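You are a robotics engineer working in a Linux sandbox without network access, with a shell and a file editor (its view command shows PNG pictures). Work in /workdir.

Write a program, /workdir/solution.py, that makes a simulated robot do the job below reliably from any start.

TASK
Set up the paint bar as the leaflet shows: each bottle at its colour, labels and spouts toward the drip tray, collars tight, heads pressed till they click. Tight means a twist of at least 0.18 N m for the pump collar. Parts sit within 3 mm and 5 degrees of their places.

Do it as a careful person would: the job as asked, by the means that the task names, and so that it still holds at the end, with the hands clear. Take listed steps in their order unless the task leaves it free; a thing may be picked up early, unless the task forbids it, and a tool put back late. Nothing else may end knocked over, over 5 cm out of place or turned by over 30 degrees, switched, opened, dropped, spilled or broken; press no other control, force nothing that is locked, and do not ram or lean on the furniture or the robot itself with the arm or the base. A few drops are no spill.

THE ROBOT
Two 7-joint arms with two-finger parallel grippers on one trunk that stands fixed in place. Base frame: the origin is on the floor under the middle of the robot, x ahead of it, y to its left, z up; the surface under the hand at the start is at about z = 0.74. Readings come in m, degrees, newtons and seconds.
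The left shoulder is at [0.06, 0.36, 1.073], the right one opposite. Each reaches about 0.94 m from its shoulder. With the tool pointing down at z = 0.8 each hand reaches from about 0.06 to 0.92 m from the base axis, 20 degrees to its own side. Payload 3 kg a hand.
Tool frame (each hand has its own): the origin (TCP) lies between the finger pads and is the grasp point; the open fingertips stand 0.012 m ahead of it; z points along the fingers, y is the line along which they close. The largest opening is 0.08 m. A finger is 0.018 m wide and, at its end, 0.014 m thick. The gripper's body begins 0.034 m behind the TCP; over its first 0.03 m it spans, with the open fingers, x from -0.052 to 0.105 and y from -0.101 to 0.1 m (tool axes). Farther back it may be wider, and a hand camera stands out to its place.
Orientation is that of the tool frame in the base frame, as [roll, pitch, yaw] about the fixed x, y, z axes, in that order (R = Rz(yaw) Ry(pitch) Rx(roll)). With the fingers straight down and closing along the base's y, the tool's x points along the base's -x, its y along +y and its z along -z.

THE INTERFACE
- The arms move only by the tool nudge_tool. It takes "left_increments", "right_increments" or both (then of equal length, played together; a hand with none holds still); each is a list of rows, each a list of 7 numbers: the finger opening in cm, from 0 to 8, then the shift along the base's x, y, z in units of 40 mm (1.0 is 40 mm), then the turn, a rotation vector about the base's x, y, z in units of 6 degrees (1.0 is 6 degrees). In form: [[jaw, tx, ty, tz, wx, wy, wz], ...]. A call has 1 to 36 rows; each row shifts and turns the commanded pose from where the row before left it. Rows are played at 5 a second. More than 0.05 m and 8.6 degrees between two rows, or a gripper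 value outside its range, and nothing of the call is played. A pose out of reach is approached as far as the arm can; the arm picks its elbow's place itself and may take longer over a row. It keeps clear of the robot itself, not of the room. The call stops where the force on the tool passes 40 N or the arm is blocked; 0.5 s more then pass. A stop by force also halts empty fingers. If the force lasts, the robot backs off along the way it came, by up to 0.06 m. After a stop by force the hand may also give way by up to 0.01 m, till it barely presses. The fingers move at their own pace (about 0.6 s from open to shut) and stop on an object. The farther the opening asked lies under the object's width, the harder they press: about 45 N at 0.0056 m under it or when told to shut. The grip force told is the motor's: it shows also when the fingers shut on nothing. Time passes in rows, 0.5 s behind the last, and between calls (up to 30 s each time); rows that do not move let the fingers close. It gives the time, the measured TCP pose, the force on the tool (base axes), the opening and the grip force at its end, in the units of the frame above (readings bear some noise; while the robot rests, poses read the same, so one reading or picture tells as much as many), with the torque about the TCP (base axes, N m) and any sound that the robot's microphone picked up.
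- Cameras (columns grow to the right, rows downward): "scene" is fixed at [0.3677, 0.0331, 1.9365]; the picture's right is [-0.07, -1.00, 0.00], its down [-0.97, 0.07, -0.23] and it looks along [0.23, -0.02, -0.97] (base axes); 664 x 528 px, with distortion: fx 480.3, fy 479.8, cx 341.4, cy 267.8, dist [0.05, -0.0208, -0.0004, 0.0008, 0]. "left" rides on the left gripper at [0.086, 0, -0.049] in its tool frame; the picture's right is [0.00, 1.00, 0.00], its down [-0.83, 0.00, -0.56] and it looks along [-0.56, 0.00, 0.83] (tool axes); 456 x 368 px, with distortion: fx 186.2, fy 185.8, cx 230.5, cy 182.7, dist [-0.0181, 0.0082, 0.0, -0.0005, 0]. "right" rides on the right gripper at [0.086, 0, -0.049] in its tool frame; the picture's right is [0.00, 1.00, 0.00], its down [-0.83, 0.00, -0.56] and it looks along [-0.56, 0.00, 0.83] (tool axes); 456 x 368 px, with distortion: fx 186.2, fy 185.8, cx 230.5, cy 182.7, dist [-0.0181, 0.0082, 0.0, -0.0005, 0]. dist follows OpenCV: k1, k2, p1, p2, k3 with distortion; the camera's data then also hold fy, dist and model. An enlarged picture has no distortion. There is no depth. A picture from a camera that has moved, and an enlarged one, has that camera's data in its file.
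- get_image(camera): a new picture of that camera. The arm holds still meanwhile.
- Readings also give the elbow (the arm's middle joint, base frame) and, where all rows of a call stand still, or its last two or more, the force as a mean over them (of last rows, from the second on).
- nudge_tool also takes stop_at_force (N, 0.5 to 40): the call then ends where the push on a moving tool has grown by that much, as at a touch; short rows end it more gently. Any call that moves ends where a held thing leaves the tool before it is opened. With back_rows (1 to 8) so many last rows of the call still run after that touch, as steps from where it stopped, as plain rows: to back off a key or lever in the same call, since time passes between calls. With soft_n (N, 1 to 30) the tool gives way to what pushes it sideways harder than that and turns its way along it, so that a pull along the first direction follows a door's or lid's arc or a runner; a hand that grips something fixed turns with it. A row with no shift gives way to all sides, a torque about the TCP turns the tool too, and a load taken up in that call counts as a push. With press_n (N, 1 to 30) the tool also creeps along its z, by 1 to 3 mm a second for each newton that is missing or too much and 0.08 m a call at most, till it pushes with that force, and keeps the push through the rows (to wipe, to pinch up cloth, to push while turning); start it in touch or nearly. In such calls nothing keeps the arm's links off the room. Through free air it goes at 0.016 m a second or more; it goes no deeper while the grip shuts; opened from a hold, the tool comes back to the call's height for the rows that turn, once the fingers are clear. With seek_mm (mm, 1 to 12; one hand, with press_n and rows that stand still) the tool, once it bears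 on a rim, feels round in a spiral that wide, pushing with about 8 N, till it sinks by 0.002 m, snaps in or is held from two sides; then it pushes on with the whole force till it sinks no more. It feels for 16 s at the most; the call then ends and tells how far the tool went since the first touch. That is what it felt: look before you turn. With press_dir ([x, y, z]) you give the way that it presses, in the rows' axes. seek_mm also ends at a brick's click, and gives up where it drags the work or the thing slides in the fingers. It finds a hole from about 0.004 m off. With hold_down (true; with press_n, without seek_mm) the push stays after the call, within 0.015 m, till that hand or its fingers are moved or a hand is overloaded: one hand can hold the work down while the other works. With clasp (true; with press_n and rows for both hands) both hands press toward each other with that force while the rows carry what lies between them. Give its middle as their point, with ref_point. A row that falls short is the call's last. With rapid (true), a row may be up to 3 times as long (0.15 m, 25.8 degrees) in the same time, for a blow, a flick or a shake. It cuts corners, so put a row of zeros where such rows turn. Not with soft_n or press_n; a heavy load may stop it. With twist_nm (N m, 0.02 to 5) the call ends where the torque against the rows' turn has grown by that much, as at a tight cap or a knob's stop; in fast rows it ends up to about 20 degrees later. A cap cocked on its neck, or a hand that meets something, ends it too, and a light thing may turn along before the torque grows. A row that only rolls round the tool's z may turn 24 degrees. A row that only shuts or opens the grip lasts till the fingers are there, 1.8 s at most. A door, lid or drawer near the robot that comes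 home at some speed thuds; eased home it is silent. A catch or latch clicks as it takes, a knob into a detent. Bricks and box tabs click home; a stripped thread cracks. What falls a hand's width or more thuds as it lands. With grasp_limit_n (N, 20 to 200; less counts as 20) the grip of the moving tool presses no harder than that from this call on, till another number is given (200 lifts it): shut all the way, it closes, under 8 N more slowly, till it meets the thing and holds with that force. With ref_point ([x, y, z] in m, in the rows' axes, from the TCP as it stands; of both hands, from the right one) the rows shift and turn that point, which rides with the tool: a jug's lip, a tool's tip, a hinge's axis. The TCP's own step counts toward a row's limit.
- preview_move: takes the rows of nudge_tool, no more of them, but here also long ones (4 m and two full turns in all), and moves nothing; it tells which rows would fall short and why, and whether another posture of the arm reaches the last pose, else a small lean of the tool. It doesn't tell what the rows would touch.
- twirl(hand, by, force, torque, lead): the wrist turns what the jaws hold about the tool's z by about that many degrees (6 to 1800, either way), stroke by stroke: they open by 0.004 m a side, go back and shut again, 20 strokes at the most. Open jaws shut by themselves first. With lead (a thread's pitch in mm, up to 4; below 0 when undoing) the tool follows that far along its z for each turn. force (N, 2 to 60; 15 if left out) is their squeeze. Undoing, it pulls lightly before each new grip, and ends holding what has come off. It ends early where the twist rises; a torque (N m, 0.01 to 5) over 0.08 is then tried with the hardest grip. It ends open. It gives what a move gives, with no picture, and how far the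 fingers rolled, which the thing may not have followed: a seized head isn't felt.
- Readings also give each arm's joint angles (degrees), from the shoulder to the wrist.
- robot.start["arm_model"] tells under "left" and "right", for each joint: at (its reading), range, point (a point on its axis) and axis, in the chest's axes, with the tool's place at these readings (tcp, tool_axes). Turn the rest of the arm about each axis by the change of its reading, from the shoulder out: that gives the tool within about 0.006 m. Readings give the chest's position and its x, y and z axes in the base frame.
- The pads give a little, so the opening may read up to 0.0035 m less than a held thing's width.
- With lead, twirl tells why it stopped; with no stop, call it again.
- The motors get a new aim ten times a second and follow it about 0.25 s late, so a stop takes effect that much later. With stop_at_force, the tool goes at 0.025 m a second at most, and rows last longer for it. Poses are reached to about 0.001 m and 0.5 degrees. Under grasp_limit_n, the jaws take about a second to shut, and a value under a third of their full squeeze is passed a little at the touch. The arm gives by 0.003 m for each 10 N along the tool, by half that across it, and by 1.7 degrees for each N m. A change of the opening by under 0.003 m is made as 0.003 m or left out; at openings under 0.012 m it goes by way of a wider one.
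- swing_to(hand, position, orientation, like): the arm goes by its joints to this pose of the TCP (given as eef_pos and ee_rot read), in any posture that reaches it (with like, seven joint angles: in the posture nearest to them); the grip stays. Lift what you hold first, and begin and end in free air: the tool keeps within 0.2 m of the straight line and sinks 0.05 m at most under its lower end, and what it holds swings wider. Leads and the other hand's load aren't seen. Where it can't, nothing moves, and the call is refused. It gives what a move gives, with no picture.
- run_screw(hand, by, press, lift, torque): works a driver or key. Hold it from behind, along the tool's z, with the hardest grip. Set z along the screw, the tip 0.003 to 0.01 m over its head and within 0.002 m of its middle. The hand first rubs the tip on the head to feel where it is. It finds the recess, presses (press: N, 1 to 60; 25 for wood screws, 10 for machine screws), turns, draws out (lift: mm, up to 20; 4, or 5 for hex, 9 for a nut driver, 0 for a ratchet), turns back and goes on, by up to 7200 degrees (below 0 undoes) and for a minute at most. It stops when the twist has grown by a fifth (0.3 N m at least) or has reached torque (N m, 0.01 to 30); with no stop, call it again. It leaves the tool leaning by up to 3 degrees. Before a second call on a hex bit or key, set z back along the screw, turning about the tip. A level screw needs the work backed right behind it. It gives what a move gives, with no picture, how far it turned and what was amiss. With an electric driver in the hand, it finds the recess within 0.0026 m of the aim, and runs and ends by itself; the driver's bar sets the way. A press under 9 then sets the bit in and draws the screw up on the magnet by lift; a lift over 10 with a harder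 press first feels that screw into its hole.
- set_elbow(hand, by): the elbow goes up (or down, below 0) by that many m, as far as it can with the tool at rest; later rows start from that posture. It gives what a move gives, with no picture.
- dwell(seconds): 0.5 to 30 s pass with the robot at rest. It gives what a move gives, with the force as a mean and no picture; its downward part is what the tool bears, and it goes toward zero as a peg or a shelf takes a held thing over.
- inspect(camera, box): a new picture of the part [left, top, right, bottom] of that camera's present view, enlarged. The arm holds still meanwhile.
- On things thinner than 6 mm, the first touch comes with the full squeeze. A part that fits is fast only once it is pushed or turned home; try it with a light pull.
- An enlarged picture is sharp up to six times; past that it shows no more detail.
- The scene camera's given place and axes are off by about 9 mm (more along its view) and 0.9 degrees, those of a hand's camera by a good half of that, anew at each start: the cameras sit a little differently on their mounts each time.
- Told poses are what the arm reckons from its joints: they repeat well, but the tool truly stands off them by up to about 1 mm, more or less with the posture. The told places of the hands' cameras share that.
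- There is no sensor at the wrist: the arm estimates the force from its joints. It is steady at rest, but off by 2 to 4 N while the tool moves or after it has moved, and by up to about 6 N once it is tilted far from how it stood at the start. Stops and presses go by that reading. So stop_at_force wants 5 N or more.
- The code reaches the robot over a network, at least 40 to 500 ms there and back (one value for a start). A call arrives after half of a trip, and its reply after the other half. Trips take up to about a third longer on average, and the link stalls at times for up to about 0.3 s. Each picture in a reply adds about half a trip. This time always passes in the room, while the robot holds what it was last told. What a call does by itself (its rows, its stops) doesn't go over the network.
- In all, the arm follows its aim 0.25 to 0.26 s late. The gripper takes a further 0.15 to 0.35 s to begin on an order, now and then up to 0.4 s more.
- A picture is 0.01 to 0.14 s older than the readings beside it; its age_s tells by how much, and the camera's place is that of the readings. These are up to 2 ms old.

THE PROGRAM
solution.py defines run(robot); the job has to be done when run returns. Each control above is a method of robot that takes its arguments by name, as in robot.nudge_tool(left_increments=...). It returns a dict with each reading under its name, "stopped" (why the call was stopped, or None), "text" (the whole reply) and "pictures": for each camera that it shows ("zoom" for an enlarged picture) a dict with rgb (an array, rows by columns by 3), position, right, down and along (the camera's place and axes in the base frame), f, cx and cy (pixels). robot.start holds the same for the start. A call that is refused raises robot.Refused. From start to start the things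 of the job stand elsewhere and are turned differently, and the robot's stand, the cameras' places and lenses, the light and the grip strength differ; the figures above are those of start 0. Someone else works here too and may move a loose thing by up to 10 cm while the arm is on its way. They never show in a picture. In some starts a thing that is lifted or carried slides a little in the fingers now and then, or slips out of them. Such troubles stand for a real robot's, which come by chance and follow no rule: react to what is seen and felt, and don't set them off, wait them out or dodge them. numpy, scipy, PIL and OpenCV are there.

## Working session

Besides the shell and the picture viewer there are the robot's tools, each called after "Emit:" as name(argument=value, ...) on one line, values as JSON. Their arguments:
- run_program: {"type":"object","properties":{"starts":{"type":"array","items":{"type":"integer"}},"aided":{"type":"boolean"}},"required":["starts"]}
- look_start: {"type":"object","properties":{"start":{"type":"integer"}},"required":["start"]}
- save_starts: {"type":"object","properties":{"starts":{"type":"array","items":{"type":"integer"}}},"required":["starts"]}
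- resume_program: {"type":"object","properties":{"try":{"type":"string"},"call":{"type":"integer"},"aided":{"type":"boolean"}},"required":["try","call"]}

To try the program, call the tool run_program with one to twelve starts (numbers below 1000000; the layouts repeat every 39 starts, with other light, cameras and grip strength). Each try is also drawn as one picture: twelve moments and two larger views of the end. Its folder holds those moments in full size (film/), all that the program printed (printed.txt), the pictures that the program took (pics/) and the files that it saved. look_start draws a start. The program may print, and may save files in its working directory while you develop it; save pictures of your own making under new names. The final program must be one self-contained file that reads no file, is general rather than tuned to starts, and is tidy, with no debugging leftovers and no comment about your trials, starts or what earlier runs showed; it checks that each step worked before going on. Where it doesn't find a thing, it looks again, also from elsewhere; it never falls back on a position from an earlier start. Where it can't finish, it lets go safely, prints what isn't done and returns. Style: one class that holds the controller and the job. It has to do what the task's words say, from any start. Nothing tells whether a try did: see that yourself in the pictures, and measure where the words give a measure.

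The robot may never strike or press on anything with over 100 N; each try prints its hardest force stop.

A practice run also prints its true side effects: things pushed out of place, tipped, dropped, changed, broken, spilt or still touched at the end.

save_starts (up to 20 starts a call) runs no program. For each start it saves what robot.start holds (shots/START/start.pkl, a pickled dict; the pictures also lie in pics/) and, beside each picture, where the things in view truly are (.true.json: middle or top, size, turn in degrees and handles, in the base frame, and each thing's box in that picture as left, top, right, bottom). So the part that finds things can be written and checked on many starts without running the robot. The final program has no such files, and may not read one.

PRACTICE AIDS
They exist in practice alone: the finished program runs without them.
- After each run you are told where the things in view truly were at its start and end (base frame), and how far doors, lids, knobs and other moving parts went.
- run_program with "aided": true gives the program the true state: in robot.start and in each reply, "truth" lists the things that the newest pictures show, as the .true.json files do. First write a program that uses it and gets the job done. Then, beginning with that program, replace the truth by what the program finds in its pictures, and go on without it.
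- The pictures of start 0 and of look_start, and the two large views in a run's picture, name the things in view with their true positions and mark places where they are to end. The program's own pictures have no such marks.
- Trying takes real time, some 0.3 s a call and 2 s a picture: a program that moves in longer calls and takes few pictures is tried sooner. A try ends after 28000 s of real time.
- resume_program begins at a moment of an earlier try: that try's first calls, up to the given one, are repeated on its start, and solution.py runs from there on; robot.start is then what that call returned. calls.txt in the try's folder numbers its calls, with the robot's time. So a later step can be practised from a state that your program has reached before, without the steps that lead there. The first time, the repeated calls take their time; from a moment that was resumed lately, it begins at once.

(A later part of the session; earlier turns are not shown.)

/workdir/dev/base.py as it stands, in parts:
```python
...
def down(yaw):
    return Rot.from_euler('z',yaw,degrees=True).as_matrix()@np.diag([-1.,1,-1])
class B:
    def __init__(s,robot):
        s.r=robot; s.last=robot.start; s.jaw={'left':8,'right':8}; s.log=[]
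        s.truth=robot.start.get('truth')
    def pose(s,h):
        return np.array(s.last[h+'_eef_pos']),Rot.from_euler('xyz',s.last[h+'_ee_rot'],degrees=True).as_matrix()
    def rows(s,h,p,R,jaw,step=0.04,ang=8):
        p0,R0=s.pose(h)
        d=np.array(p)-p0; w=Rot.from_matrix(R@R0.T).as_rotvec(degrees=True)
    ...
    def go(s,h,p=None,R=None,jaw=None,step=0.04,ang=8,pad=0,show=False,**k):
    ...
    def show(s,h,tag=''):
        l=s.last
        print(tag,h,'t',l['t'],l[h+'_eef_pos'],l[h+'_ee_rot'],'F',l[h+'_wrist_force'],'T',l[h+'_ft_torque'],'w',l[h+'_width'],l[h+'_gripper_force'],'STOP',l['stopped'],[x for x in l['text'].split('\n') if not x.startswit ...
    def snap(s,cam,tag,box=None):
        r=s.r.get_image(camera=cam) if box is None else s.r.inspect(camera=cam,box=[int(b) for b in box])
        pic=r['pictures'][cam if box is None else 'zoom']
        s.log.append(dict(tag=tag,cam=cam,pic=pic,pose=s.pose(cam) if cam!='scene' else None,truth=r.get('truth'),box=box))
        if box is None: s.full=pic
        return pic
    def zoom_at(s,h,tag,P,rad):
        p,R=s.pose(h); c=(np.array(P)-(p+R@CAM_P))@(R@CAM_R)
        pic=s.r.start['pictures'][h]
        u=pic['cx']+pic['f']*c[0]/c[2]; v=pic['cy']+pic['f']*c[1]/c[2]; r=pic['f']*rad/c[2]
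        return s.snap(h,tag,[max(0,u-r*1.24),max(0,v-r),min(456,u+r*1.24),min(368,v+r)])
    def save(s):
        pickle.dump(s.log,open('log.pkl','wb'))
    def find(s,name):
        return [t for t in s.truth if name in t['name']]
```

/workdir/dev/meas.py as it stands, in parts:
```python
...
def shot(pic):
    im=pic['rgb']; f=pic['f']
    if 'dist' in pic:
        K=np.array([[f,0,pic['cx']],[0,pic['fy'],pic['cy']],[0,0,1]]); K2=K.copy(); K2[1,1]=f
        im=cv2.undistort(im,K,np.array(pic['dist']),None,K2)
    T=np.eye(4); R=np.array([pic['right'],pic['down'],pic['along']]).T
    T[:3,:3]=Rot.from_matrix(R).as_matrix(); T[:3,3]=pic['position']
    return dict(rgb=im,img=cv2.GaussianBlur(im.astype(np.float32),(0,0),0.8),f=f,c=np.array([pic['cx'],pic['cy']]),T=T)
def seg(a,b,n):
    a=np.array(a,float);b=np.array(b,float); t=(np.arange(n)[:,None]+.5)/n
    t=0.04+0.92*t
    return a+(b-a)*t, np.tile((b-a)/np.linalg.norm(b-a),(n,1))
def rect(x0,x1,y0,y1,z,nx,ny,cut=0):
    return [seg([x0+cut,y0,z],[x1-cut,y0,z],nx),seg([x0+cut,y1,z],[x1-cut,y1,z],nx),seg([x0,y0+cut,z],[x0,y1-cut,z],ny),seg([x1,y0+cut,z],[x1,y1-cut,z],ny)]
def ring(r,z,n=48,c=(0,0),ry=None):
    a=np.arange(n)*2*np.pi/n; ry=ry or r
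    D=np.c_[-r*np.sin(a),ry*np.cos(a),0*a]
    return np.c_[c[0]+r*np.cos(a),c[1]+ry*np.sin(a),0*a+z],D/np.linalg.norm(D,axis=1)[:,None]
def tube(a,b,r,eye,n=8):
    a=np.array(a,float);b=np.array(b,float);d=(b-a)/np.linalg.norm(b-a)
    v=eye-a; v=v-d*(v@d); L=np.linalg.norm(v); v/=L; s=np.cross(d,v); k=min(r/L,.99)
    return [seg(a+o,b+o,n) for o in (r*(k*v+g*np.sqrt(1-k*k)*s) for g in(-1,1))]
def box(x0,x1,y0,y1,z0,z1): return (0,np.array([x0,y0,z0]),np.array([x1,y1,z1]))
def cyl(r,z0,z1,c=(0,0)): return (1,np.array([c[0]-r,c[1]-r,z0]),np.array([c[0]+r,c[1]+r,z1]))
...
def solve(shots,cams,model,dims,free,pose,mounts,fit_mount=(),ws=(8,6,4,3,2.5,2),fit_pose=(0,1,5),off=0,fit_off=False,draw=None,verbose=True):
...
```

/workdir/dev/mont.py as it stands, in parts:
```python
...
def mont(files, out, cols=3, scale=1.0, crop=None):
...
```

View /workdir/dev/s.png

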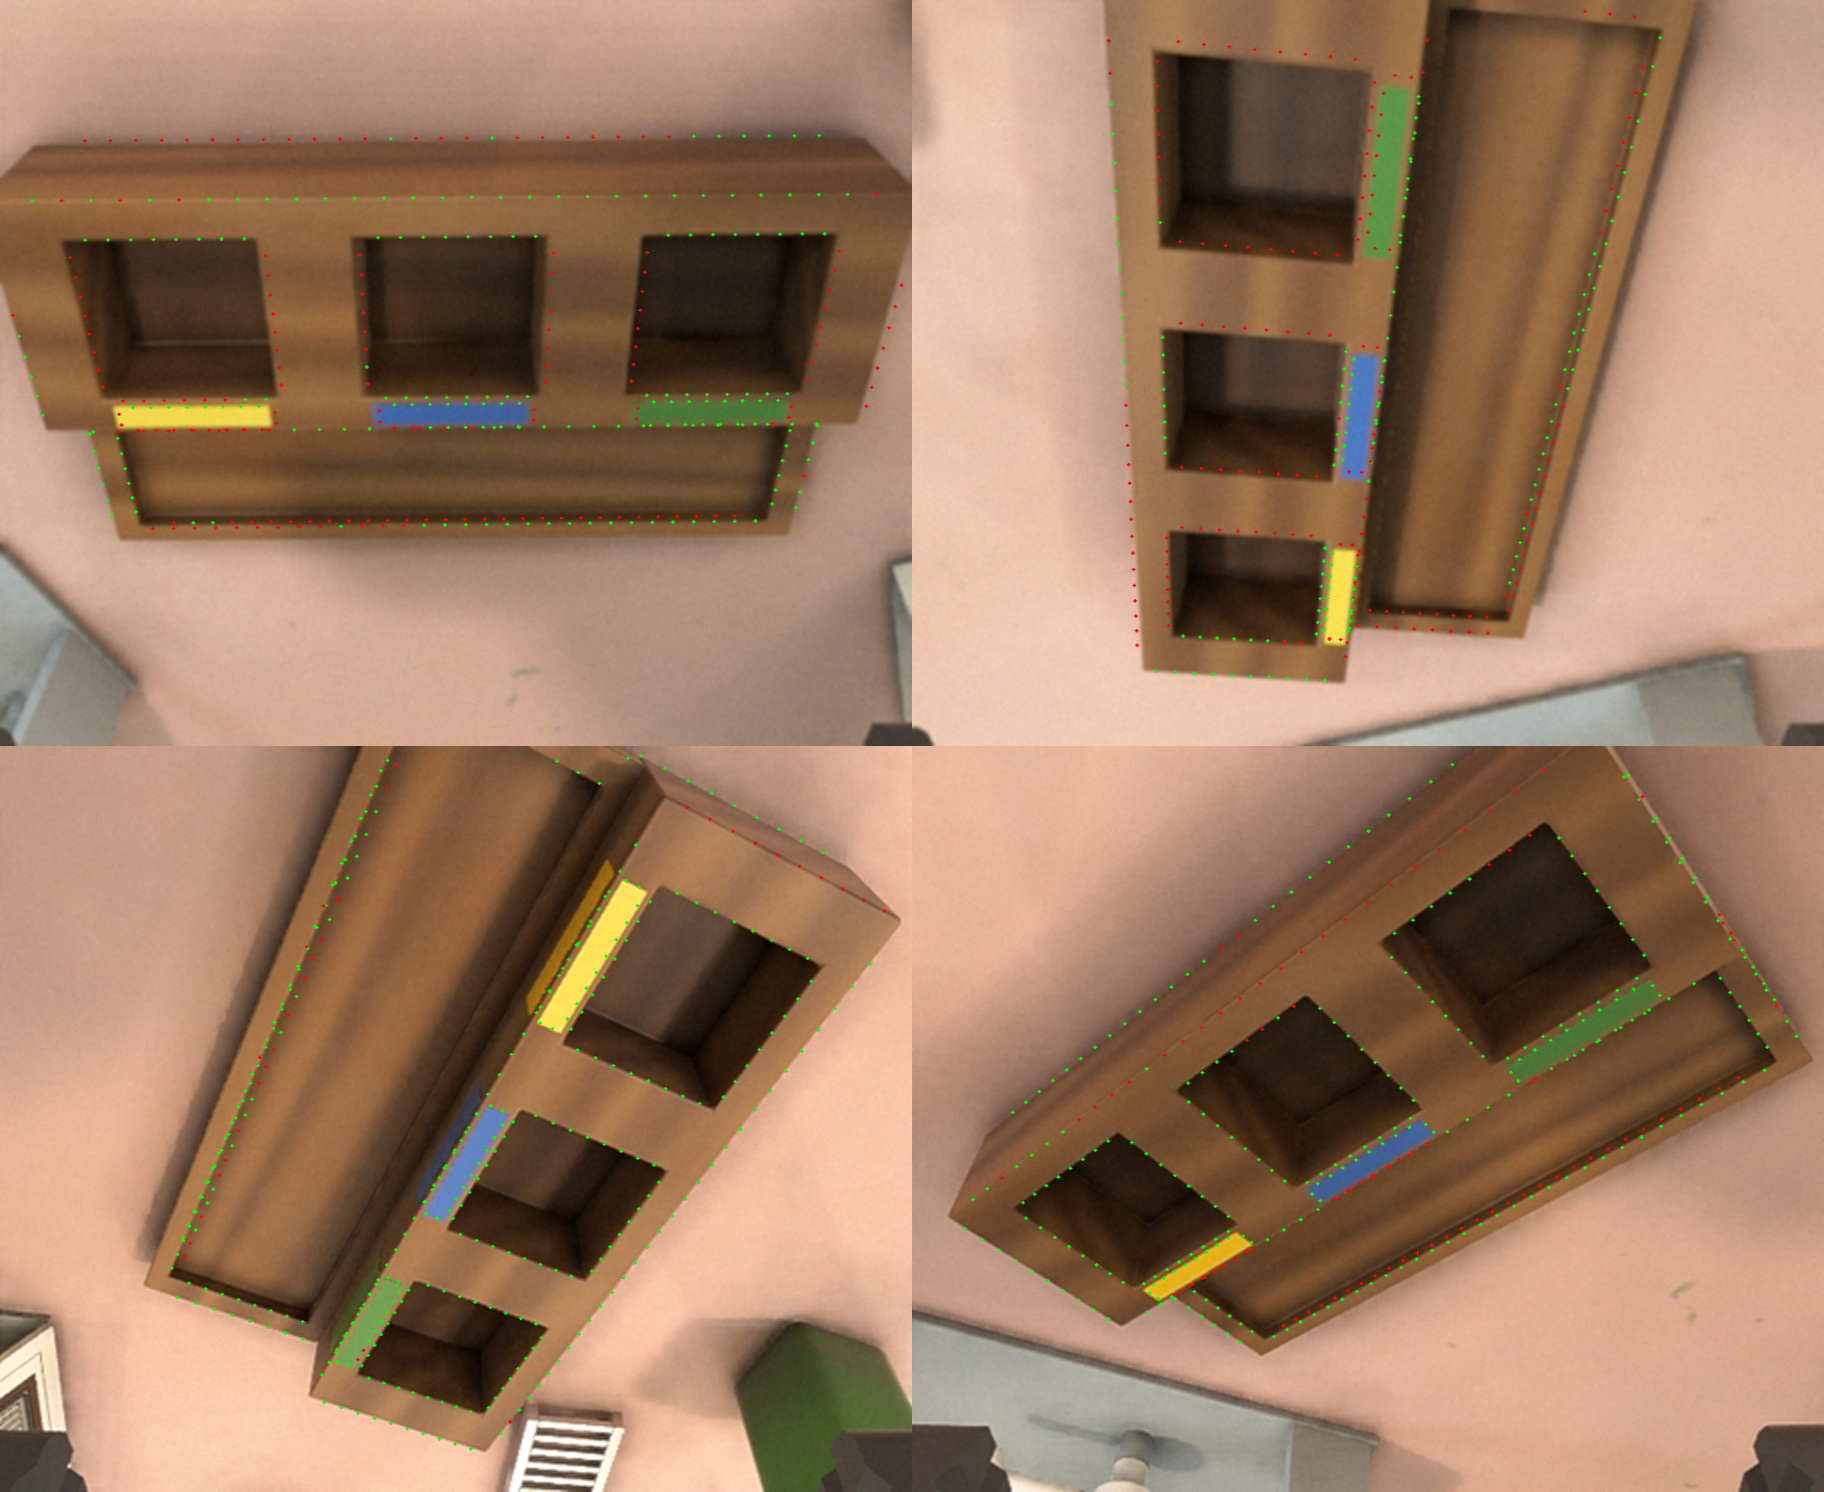

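```bash
cd /workdir/dev; cat > m_stand2.py <<'E'
from m_stand import *
dims=dict(l=118,w=70,H=42,h=14,yb=-1,p=74,q=25,yc=34.5,rl=109.5,r0=-62,s=22,s0=-0.5,s1=7.3)
S=[l for l in L if l['tag']=='stand' and l['cam']=='right']; shots=[shot(l['pic']) for l in S]; cams=[l['cam'] for l in S]
m={'left':np.zeros(6),'right':np.array([.66,1.3,-2.8,.1,-.35,0])}
pose,d,m,o=solve(shots,cams,stand,dims,[],[727.3,-70,740,0,0,74.1],m,('right',),ws=(8,6,4))
pose,d,m,o=solve(shots,cams,stand,dims,[k for k in dims if k not in()],pose,m,('right',),ws=(5,4,3,2,2),fit_off=True,draw=[0,4])
for i in range(len(shots)):
    print(i,solve(shots[i:i+1],cams,stand,d,[],pose,m,(),ws=(4,2,2),fit_pose=range(6),off=o,verbose=False)[0].round(2))
S=[l for l in L if l['tag']=='stand' and l['cam']=='left']; shots=[shot(l['pic']) for l in S]; cams=[l['cam'] for l in S]
for i in range(len(shots)):
    p=solve(shots[i:i+1],cams,stand,d,[],pose,m,(),ws=(16,12,10,8,6,4,2,2),fit_pose=range(6),off=o,verbose=False)[0]; print(i,p.round(2))
_,_,m,_=solve(shots,cams,stand,d,[],pose,m,('left',),ws=(16,12,10,8,6,4,2,2),fit_pose=(),off=o)
pl,_,m,_=solve(shots,cams,stand,d,[],pose,m,('left',),ws=(4,2,2),off=o)
for i in range(len(shots)):
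    p=solve(shots[i:i+1],cams,stand,d,[],pl,m,(),ws=(4,2,2),fit_pose=range(6),off=o,verbose=False)[0]; print(i,p.round(2))
pickle.dump((pose,d,m,o),open('stand.pkl','wb'))
E
time python3 m_stand2.py
```

```text
pose [727.45 -69.97 740.     0.     0.    73.63] med res 0.544 off 0.0
{}
right [ 1.518  2.83  -2.973  0.371 -0.38   0.463]
pose [727.11 -69.91 740.     0.     0.    74.17] med res 0.258 off -0.7
{'l': 117.79, 'w': 69.81, 'H': 41.64, 'h': 15.9, 'yb': -1.54, 'p': 73.99, 'q': 24.94, 'yc': 34.22, 'rl': 109.17, 'r0': -62.92, 's': 22.18, 's0': -1.44, 's1': 7.01}
right [ 0.5    0.893 -2.925  0.092 -0.286 -0.015]
0 [ 7.2724e+02 -6.9920e+01  7.4009e+02 -5.0000e-02  5.0000e-02  7.4150e+01]
1 [ 7.2684e+02 -7.0150e+01  7.4032e+02  0.0000e+00  1.1000e-01  7.4100e+01]
2 [ 7.2653e+02 -6.9880e+01  7.4058e+02 -2.0000e-02  1.6000e-01  7.4050e+01]
3 [ 7.2696e+02 -7.0130e+01  7.4014e+02  3.0000e-02  1.1000e-01  7.4180e+01]
4 [ 7.2715e+02 -6.9970e+01  7.3987e+02 -2.1000e-01  1.5000e-01  7.4230e+01]
5 [ 7.2701e+02 -6.9820e+01  7.3976e+02 -1.7000e-01  9.0000e-02  7.4190e+01]
6 [ 7.2728e+02 -6.9820e+01  7.3988e+02 -1.0000e-01  3.0000e-02  7.4150e+01]
7 [ 7.2705e+02 -6.9840e+01  7.4025e+02  1.0000e-02 -6.0000e-02  7.4170e+01]
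8 [ 7.2686e+02 -6.9710e+01  7.3996e+02  5.0000e-02 -1.2000e-01  7.4210e+01]
9 [ 7.2744e+02 -7.0090e+01  7.3954e+02 -6.0000e-02 -7.0000e-02  7.4150e+01]
0 [ 7.2225e+02 -7.1340e+01  7.4648e+02 -1.2000e-01 -0.0000e+00  7.4480e+01]
1 [ 7.2345e+02 -7.1950e+01  7.4720e+02 -3.0000e-02 -4.0000e-02  7.4500e+01]
2 [ 7.2087e+02 -7.0870e+01  7.4582e+02  0.0000e+00  2.4000e-01  7.4540e+01]
3 [ 7.2412e+02 -6.9290e+01  7.4661e+02 -1.0000e-02  9.0000e-02  7.4540e+01]
4 [ 7.2631e+02 -6.7850e+01  7.4660e+02  4.0000e-02  7.0000e-02  7.4550e+01]
5 [ 7.2323e+02 -7.0460e+01  7.4670e+02 -1.9000e-01 -1.0000e-02  7.4510e+01]
6 [ 7.2312e+02 -7.3880e+01  7.4657e+02 -1.9000e-01  1.1000e-01  7.4410e+01]
7 [ 7.2348e+02 -7.5390e+01  7.4616e+02 -1.6000e-01  9.0000e-02  7.4470e+01]
8 [ 7.2363e+02 -7.5320e+01  7.4597e+02 -1.6000e-01  2.7000e-01  7.4520e+01]
pose [727.11 -69.91 740.     0.     0.    74.17] med res 0.63 off -0.7
{}
left [-1.735  2.298  5.443  0.488  0.496  0.401]
pose [726.11 -71.98 740.     0.     0.    74.01] med res 0.411 off -0.7
{}
left [ 1.708 -0.017  7.413  0.128 -0.229  0.46 ]
0 [ 7.2577e+02 -7.1780e+01  7.3995e+02  1.0000e-02 -7.0000e-02  7.3970e+01]
1 [ 7.2563e+02 -7.2040e+01  7.4009e+02  1.0000e-01  0.0000e+00  7.3980e+01]
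2 [ 7.2600e+02 -7.1720e+01  7.4051e+02  1.3000e-01  4.0000e-02  7.4060e+01]
3 [ 7.2635e+02 -7.2100e+01  7.4009e+02  3.0000e-02 -5.0000e-02  7.4030e+01]
4 [ 7.2625e+02 -7.1420e+01  7.4007e+02 -2.0000e-02 -6.0000e-02  7.4040e+01]
5 [ 7.2614e+02 -7.1960e+01  7.4006e+02 -8.0000e-02 -1.2000e-01  7.4000e+01]
6 [ 7.2627e+02 -7.2180e+01  7.4006e+02 -5.0000e-02  1.2000e-01  7.3910e+01]
7 [ 7.2603e+02 -7.2030e+01  7.4004e+02 -0.0000e+00  1.4000e-01  7.3960e+01]
8 [ 7.2617e+02 -7.1940e+01  7.3985e+02  1.0000e-02  3.2000e-01  7.4040e+01]
real	0m15.233s
user	0m21.067s
sys	0m0.158s
```

```bash
cd /workdir/dev; cat > m_parts.py <<'E'
from m_stand import *
np.set_printoptions(suppress=True)
_,ds,m,o=pickle.load(open('stand.pkl','rb')); o=-.6
L3=pickle.load(open('../runs/003_start0/log.pkl','rb'))
def get(tag,LL=L):
    S=[l for l in LL if l['tag']==tag]; return [shot(l['pic']) for l in S],[l['cam'] for l in S]
def tray(d,eye):
    l,w,H,t=d['l'],d['w'],d['H'],d['t']
    ed=rect(-l,l,-w,w,H,30,8,4)+rect(-l+t,l-t,-w+t,w-t,H,30,8,3)+rect(-d['lb'],d['lb'],-d['wb'],d['wb'],0,30,8,4)
    return ed,[box(-l,l,-w,w,0,H)]
def grate(d,eye):
    l,w,H=d['l'],d['w'],d['H']
    ed=rect(-l,l,-w,w,H,30,8)+rect(-l,l,-w,w,0,30,8)[:2]
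    sol=[box(-l,l,-w,w,0,H)]
    for s in(-1,1):
        x=s*d['tx']; ed+=rect(x-d['tt'],x+d['tt'],-d['tw'],d['tw'],d['tH'],1,8)[2:]+[seg([x+a*d['tt'],b*d['tw'],H+1],[x+a*d['tt'],b*d['tw'],d['tH']],4) for a in(-1,1) for b in(-1,1)]
        sol.append(box(x-d['tt'],x+d['tt'],-d['tw'],d['tw'],0,d['tH']))
    return ed,sol
def bottle(d,eye):
    a,r=d['a'],d['r']; ed=[ring(d['ro'],d['H']),ring(d['ri'],d['H'])]+tube([0,0,d['H']-10],[0,0,d['H']-1],d['rt'],eye,5)+tube([0,0,d['H']-20],[0,0,d['H']-15],d['rn'],eye,3)
    ed+=rect(-a,a,-a,a,d['z0'],8,8,6)
    for sx in(-1,1):
        for sy in(-1,1): ed+=tube([sx*(a-r),sy*(a-r),8],[sx*(a-r),sy*(a-r),72],r,eye,12)
    return ed,[box(-a,a,-a+r,a-r,0,d['S']),box(-a+r,a-r,-a,a,0,d['S']),cyl(d['rn'],0,d['H'])]
def barrel(d,eye):
    ed=[ring(d['rf'],d['zf']),ring(d['rf'],0.),ring(d['rs'],d['zs'],24),ring(d['rt'],d['zt'],24)]+tube([0,0,4],[0,0,d['zs']-1],d['rs'],eye)+tube([0,0,d['zs']+2],[0,0,d['zt']-3],d['rm'],eye)
    return ed,[cyl(d['rf'],0,d['zf']),cyl(d['rs'],0,d['zs']),cyl(d['rm'],0,d['zt']-2)]
def collar(d,eye):
    ed=[ring(d['ri'],d['H']),ring(d['rt'],d['H']),ring(d['r'],0.)]+tube([0,0,1],[0,0,d['H']-3],d['r'],eye)
    return ed,[cyl(d['r'],0,d['H']-2),cyl(d['rt'],0,d['H'])]
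def head(d,eye):
    ed=[ring(d['r'],d['z1'],ry=d['ry'],c=(0,0)),ring(d['r'],d['z0'],ry=d['ry'])]+tube([0,0,d['z0']+1],[0,0,d['z1']-1],d['r'],eye,4)+tube([0,0,1],[0,0,d['z0']],d['rh'],eye,4)
    ed+=tube([0,-18,d['za']],[0,-50,d['zb']],d['rs'],eye,16)
    return ed,[cyl(d['r'],d['z0'],d['z1']),cyl(d['rh'],0,d['z1']),box(-3,3,-58,0,d['zb']-3,d['za']+3)]
def board(d,eye):
    l,w,h=d['l'],d['w'],d['h']
    ed=rect(-l,l,-w,w,h,25,25)+rect(-d['rl'],d['rl'],d['r0'],d['r1'],d['H'],25,8)+[seg([-l,d['r0'],d['H0']],[l,d['r0'],d['H0']],25)]
    return ed,[box(-l,l,-w,w,0,h),box(-d['rl'],d['rl'],d['r0'],d['r1'],d['H0'],d['H'])]
J={'tray':(tray,dict(l=108,w=26,H=16,t=3,lb=108,wb=26),[775,282,740,0,0,82],'tray',(8,6,4,3,2,2),None),
'grate':(grate,dict(l=103,w=21,H=11,tx=37,tt=1.5,tw=12,tH=25),[644,180,740,0,0,-88],'grate',(8,6,4,3,2,2),None),
'bottle':(bottle,dict(a=24,r=5,ro=13.5,ri=10,H=112,rt=14,rn=13,z0=1,S=80),[536,209,740,0,0,75],'yellow',(12,8,6,4,3,2,2),['a','r','ro','ri','H','rt','rn','z0']),
'barrel':(barrel,dict(rf=12.5,zf=2,rs=6.6,zs=19,rt=3.2,zt=40,rm=4.2),[842,-361,836,0,0,0],'barrel',(14,10,6,4,3,2),None),
'collar':(collar,dict(ri=7.6,H=17,rt=16,r=17.3),[442,-121,740,0,0,0],'collar',(20,14,10,6,4,3,2),None),
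'head':(head,dict(r=13.5,ry=14,z1=26,z0=14,rh=7,za=20,zb=19,rs=4),[751,-303,760,0,0,-81],'head',(20,14,10,6,4,3,2),None),
'board':(board,dict(l=115,w=117.5,h=5,rl=115,r0=70,r1=117.5,H=96,H0=76),[751,-374,740,0,0,-81],'board',(8,6,4,3,2),None)}
if __name__=='__main__':
  ims=[]
  for k in sys.argv[1:]:
    mod,d,p,tag,ws,free=J[k]; sh,c=get(tag); print('==',k)
    p,_,_,_=solve(sh,c,mod,d,[],p,m,ws=ws[:3],off=o,verbose=False)
    solve(sh,c,mod,d,free or list(d),p,m,ws=ws,off=o,draw=[0,2] if k!='bottle' else [2,5])
    ims.append(cv2.imread('s.png'))
  mont(ims,'s.png',1,0.75 if len(ims)>2 else 1)
E
python3 m_parts.py tray grate bottle
```

```text
== tray
pose [774.14 283.2  740.     0.     0.    82.39] med res 0.35 off -0.6
{'l': 108.5, 'w': 26.4, 'H': 15.17, 't': 3.3, 'lb': 108.0, 'wb': 26.0}
== grate
pose [644.2  180.81 740.     0.     0.   -87.68] med res 0.373 off -0.6
{'l': 103.24, 'w': 21.12, 'H': 8.29, 'tx': 37.13, 'tt': 1.9, 'tw': 12.0, 'tH': 24.12}
== bottle
pose [535.69 209.07 740.     0.     0.    74.45] med res 0.506 off -0.6
{'a': 23.8, 'r': 5.8, 'ro': 13.12, 'ri': 9.31, 'H': 110.59, 'rt': 13.11, 'rn': 13.19, 'z0': 1.12}
```

View /workdir/dev/s.png

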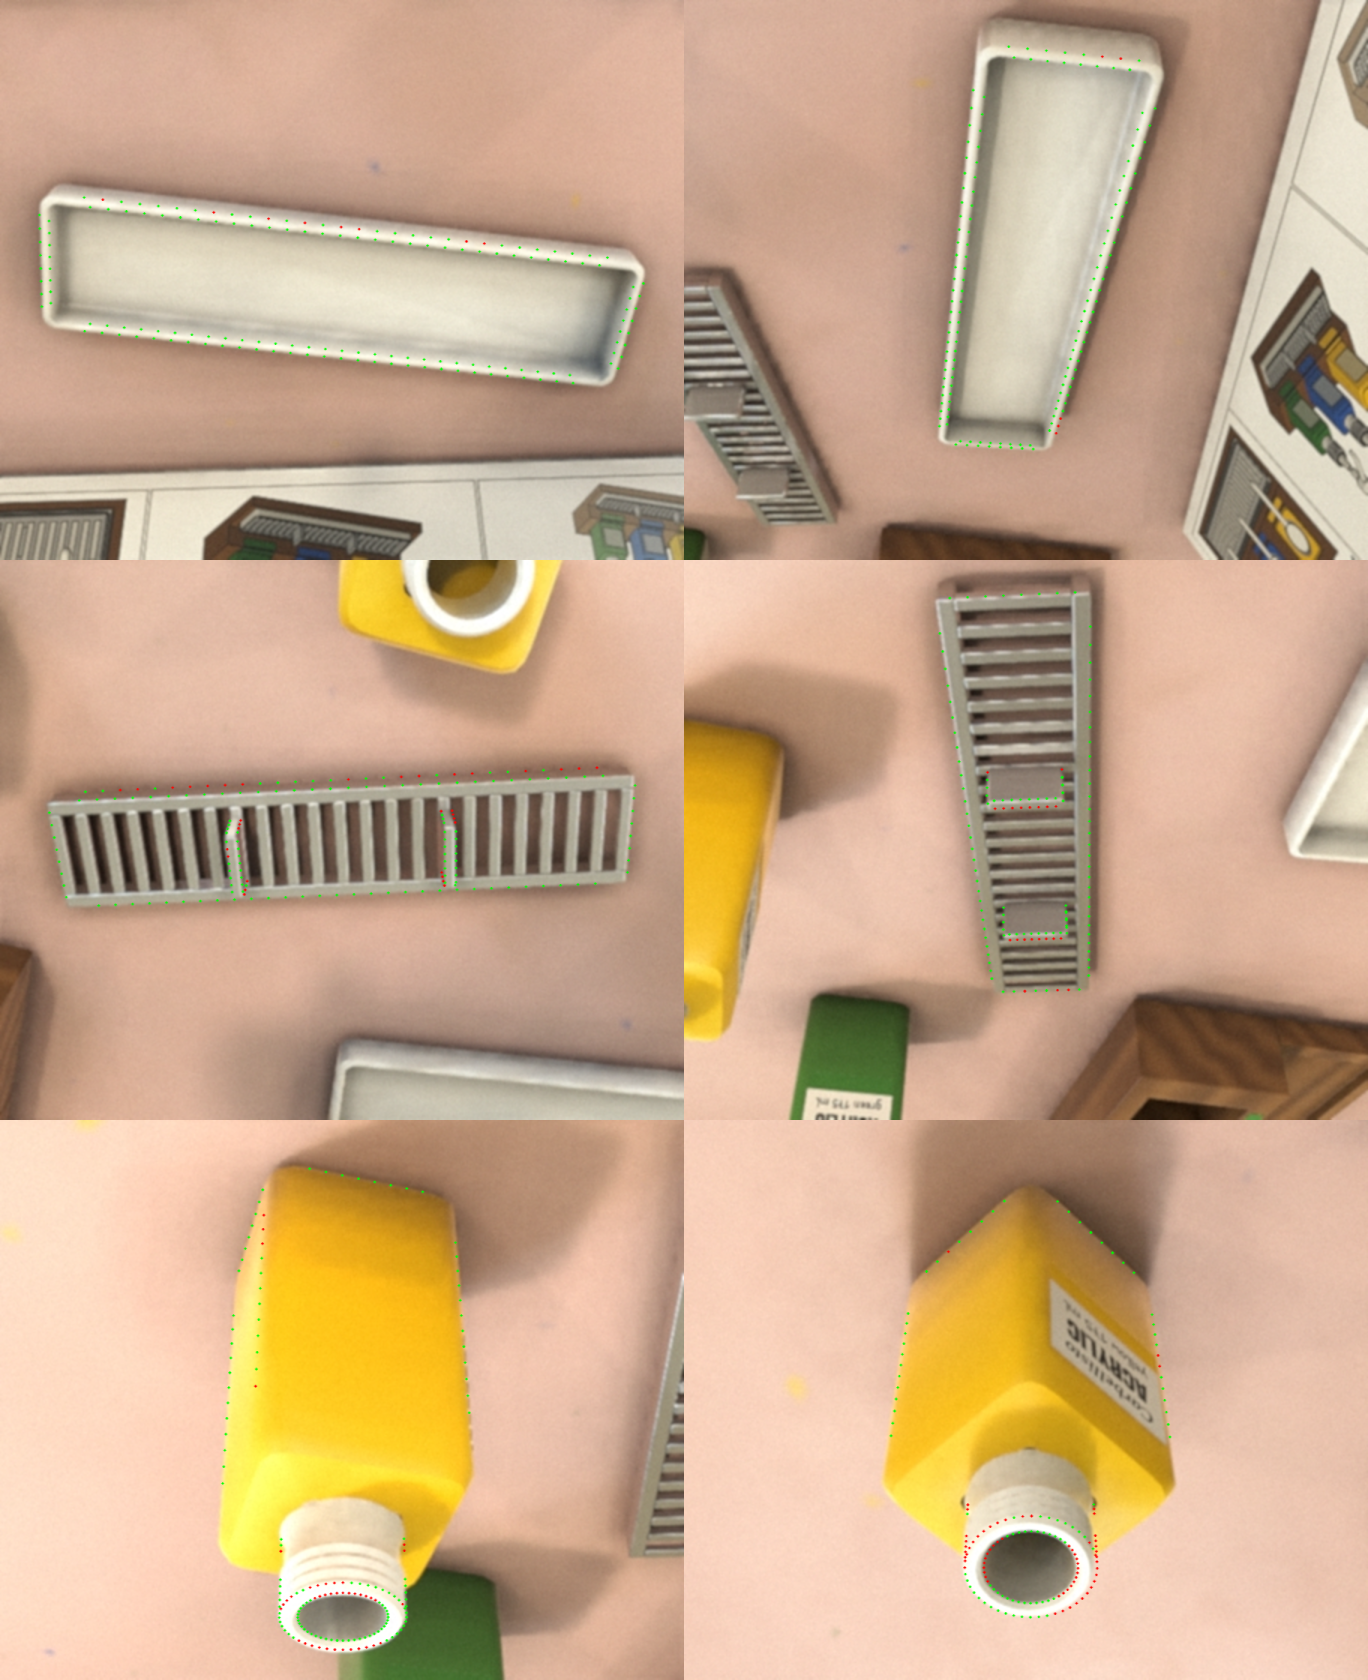

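```bash
cd /workdir/dev; python3 m_parts.py barrel collar head board
```

```text
== barrel
pose [ 841.42 -360.57  836.      0.      0.      3.56] med res 0.524 off -0.6
{'rf': 12.46, 'zf': 2.2, 'rs': 7.0, 'zs': 19.38, 'rt': 2.97, 'zt': 40.66, 'rm': 3.99}
== collar
pose [ 441.49 -119.84  740.      0.      0.      5.92] med res 0.842 off -0.6
{'ri': 7.67, 'H': 16.93, 'rt': 16.07, 'r': 17.43}
== head
pose [ 751.87 -303.12  760.      0.      0.    -81.25] med res 0.393 off -0.6
{'r': 13.51, 'ry': 13.71, 'z1': 25.82, 'z0': 15.46, 'rh': 7.43, 'za': 20.87, 'zb': 19.07, 'rs': 4.05}
== board
pose [ 748.77 -374.29  740.      0.      0.    -81.22] med res 0.198 off -0.6
{'l': 114.98, 'w': 119.65, 'h': 3.84, 'rl': 115.08, 'r0': 74.11, 'r1': 114.33, 'H': 95.77, 'H0': 66.02}
```

View /workdir/dev/s.png

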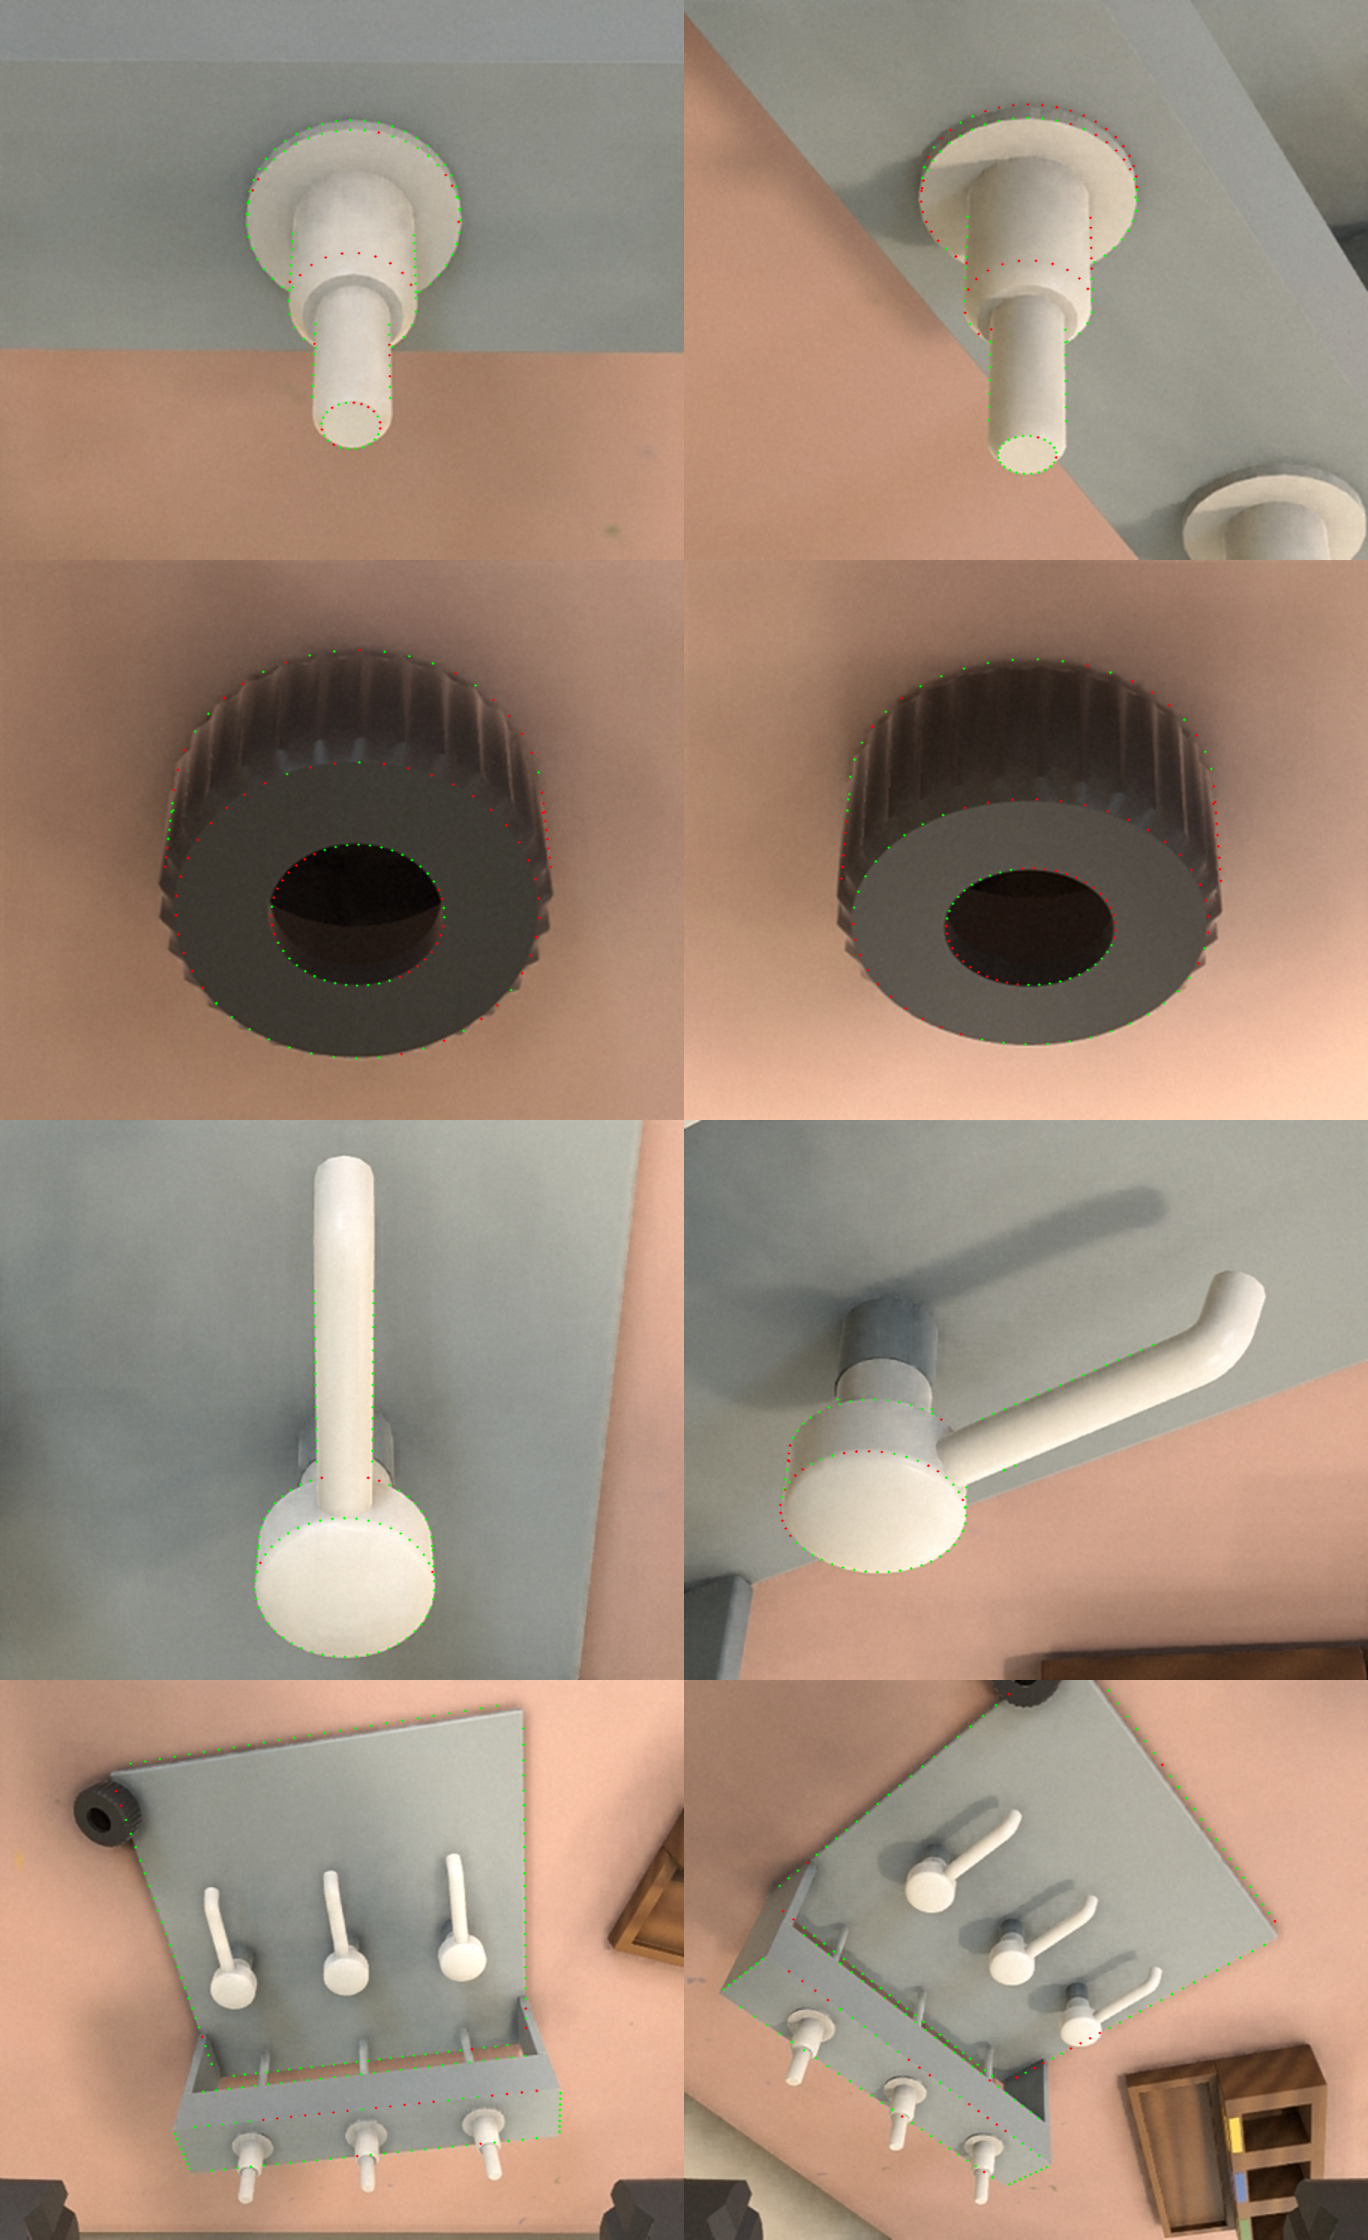

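```bash
cd /workdir; python3 - <<'E'
s=open('dev/base.py').read()
s=s.replace("""[x for x in l['text'].split('\\n') if not x.startswith(('left_','right_','t:','chest'))])""","""[x for x in l['text'].split('\\n') if not x.startswith(('left','right','t:','chest','stopped'))],file=OUT,flush=True)""")
s=s.replace("class B:","OUT=open('out.txt','w')\nclass B:")
s=s.replace("'STOP',l['stopped']","'STOP',(l['stopped'] or '')[:110]")
s+='''    def exact(s,h,p,R=None,**k):
        R=s.pose(h)[1] if R is None else R
        s.go(h,p,R,**k)
        for i in range(2):
            if np.linalg.norm(s.pose(h)[0]-p)<0.0003: break
            s.go(h,p,R)
    def tell(s,name):
        s.truth=s.r.get_image(camera='scene')['truth']
        for t in s.find(name): print('   TRUE',t,file=OUT,flush=True)
def at(pose,p):
    return np.array([pose[0],pose[1],740])/1000+Rot.from_euler('z',pose[2],degrees=True).apply(np.array(p,float)/1000)
def up(z): return np.array([0,0,z/1000])
'''
open('dev/base.py','w').write(s)
E
cat dev/base.py > solution.py; cat >> solution.py <<'E'
def run(robot):
    b=B(robot); h='left'
    b.go('right',[0.45,-0.5,1.05],down(0))
    S=(726.1,-72.0,74.0); tr=(774.14,283.2,82.39); gr=(644.2,180.81,-87.68); ye=(535.7,209.07,74.45)
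    g=at(tr,[106.5,0,20]); R=down(tr[2]-90)
    b.go(h,g+up(160),R,jaw=2); b.exact(h,g+up(20),R); b.go(h,g,R,step=.005,stop_at_force=6,show=True); b.go(h,jaw=0,pad=4,show=True)
    b.go(h,g+up(20),R,step=.005); b.go(h,g+up(150),R,show=True); b.snap(h,'trayheld'); b.tell('tray')
    p=at(S,[106.5,-35.7,20]); R=down(S[2]-90)
    b.go(h,p+up(150),R); b.exact(h,p+up(30),R,show=True); b.snap(h,'trayover')
    b.go(h,p,R,step=.003,stop_at_force=6,show=True); b.tell('tray'); b.go(h,jaw=1.5,pad=3,show=True); b.go(h,p+up(130),R); b.tell('tray'); b.zoom_at(h,'trayin',at(S,[0,0,20]),.11)
    g=at(gr,[-37,0,25]); R=down(gr[2]+90)
    b.go(h,g+up(160),R,jaw=2); b.exact(h,g+up(30),R); b.go(h,g,R,step=.005,stop_at_force=6,show=True); b.go(h,jaw=0,pad=4,show=True)
    b.go(h,g+up(20),R,step=.005); b.go(h,g+up(150),R,show=True); b.snap(h,'grateheld'); b.tell('grate')
    p=at(S,[37,-35.7,25]); R=down(S[2]-90)
    b.go(h,p+up(150),R); b.exact(h,p+up(35),R,show=True); b.snap(h,'grateover')
    b.go(h,p,R,step=.003,stop_at_force=6,show=True); b.tell('grate'); b.go(h,jaw=1.5,pad=3,show=True); b.go(h,p+up(130),R); b.tell('grate'); b.zoom_at(h,'gratein',at(S,[0,0,20]),.11)
    g=at(ye,[0,0,104]); R=down(-10)
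    b.go(h,g+up(100),R,jaw=5); b.exact(h,g+up(30),R); b.go(h,g,R,step=.005,stop_at_force=6,show=True); b.go(h,jaw=0,pad=4,show=True)
    b.go(h,g+up(20),R,step=.005); b.go(h,g+up(130),R,show=True); b.snap(h,'bottleheld'); b.tell('yellow')
    p=at(S,[-74,34.2,104]); R=down(-10+S[2]-ye[2])
    b.go(h,p+up(130),R); b.exact(h,p+up(50),R,show=True); b.snap(h,'bottleover')
    b.go(h,p,R,step=.003,stop_at_force=6,show=True); b.tell('yellow'); b.go(h,jaw=4,pad=3,show=True); b.go(h,p+up(130),R); b.tell('yellow')
    b.go('left',[0.45,0.5,1.05],down(0))
    h='right'; S=(727.1,-69.9,74.17)
    g=at((841.4,-360.6,0),[0,0,113]); R=down(0)
    b.go(h,g+up(100),R,jaw=3.5); b.exact(h,g+up(40),R); b.go(h,g,R,step=.005,stop_at_force=6,show=True); b.go(h,jaw=0,pad=4,show=True)
    b.go(h,g+up(100),R,step=.01,show=True)
    p=at(S,[-74,34.2,135])
    b.go(h,g+up(160),R); b.go(h,p+up(130),R); b.exact(h,p+up(100),R,show=True); b.snap(h,'barrelover')
    b.go(h,p-up(10),R,step=.004,stop_at_force=6,show=True); b.tell('barrel'); b.go(h,jaw=3,pad=3,show=True); b.go(h,p+up(100),R); b.tell('barrel')
    b.zoom_at(h,'barrelin',p,.04)
    g=at((441.5,-119.84,0),[0,0,19]); 
    b.go(h,g+up(220),R,jaw=6); b.exact(h,g+up(30),R); b.go(h,g,R,step=.005,stop_at_force=6,show=True); b.go(h,jaw=0,pad=4,show=True)
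    b.go(h,g+up(200),R,show=True); b.zoom_at(h,'collarheld',g+up(195),.03)
    b.go(h,p+up(80),R); b.exact(h,p+up(55),R,show=True); b.snap(h,'collarover')
    b.save()
E
```

```text
(no output)
```

Emit:
run_program(starts=[0], aided=true)

```text
start 0: the program ran to its end; ended at 122 s after 95 calls; force stops 0; side effects: pb collar0 is still touched; picture: runs/006_start0/film.png
truly, at the start (base frame, m): paint bar stand middle [0.725, -0.07, 0.761], turned 74.0 degrees; square yellow paint bottle middle [0.535, 0.211, 0.796], turned 75.0 degrees; pump barrel middle [0.83, -0.291, 0.813], turned -81.0 degrees; square blue paint bottle middle [0.622, 0.402, 0.796], turned -117.0 degrees; pump barrel middle [0.84, -0.361, 0.813], turned -81.0 degrees; square green paint bottle middle [0.559, 0.039, 0.796], turned 166.0 degrees; pump barrel middle [0.85, -0.43, 0.813], turned -81.0 degrees; drip tray middle [0.774, 0.284, 0.748], turned 82.0 degrees; steel grate middle [0.643, 0.182, 0.752], turned -88.0 degrees; pump collar middle [0.44, -0.121, 0.748], turned -161.0 degrees; pump head middle [0.725, -0.307, 0.774], turned -81.0 degrees; pump collar middle [0.432, -0.33, 0.748], turned 13.0 degrees; pump head middle [0.736, -0.376, 0.774], turned -81.0 degrees; pump collar middle [0.67, -0.508, 0.753], turned -158.0 degrees; pump head middle [0.746, -0.446, 0.774], turned -81.0 degrees; drying board middle [0.749, -0.374, 0.788], turned -81.0 degrees
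truly, at the end (base frame, m): paint bar stand middle [0.725, -0.07, 0.761], turned 74.0 degrees; square yellow paint bottle middle [0.504, 0.207, 0.796], turned 22.0 degrees; pump barrel middle [0.83, -0.291, 0.813], turned -81.0 degrees; square blue paint bottle middle [0.622, 0.402, 0.796], turned -117.0 degrees; pump barrel middle [0.608, -0.103, 0.769], turned -131.0 degrees; square green paint bottle middle [0.559, 0.039, 0.796], turned 166.0 degrees; pump barrel middle [0.85, -0.43, 0.813], turned -81.0 degrees; drip tray middle [0.759, -0.08, 0.761], turned 74.0 degrees; steel grate middle [0.643, 0.182, 0.752], turned -88.0 degrees; pump collar middle [0.673, -0.131, 0.92], turned -162.0 degrees; pump head middle [0.725, -0.307, 0.774], turned -81.0 degrees; pump collar middle [0.432, -0.33, 0.748], turned 13.0 degrees; pump head middle [0.736, -0.376, 0.774], turned -81.0 degrees; pump collar middle [0.67, -0.508, 0.753], turned -158.0 degrees; pump head middle [0.746, -0.446, 0.774], turned -81.0 degrees; drying board middle [0.749, -0.374, 0.788], turned -81.0 degrees
```

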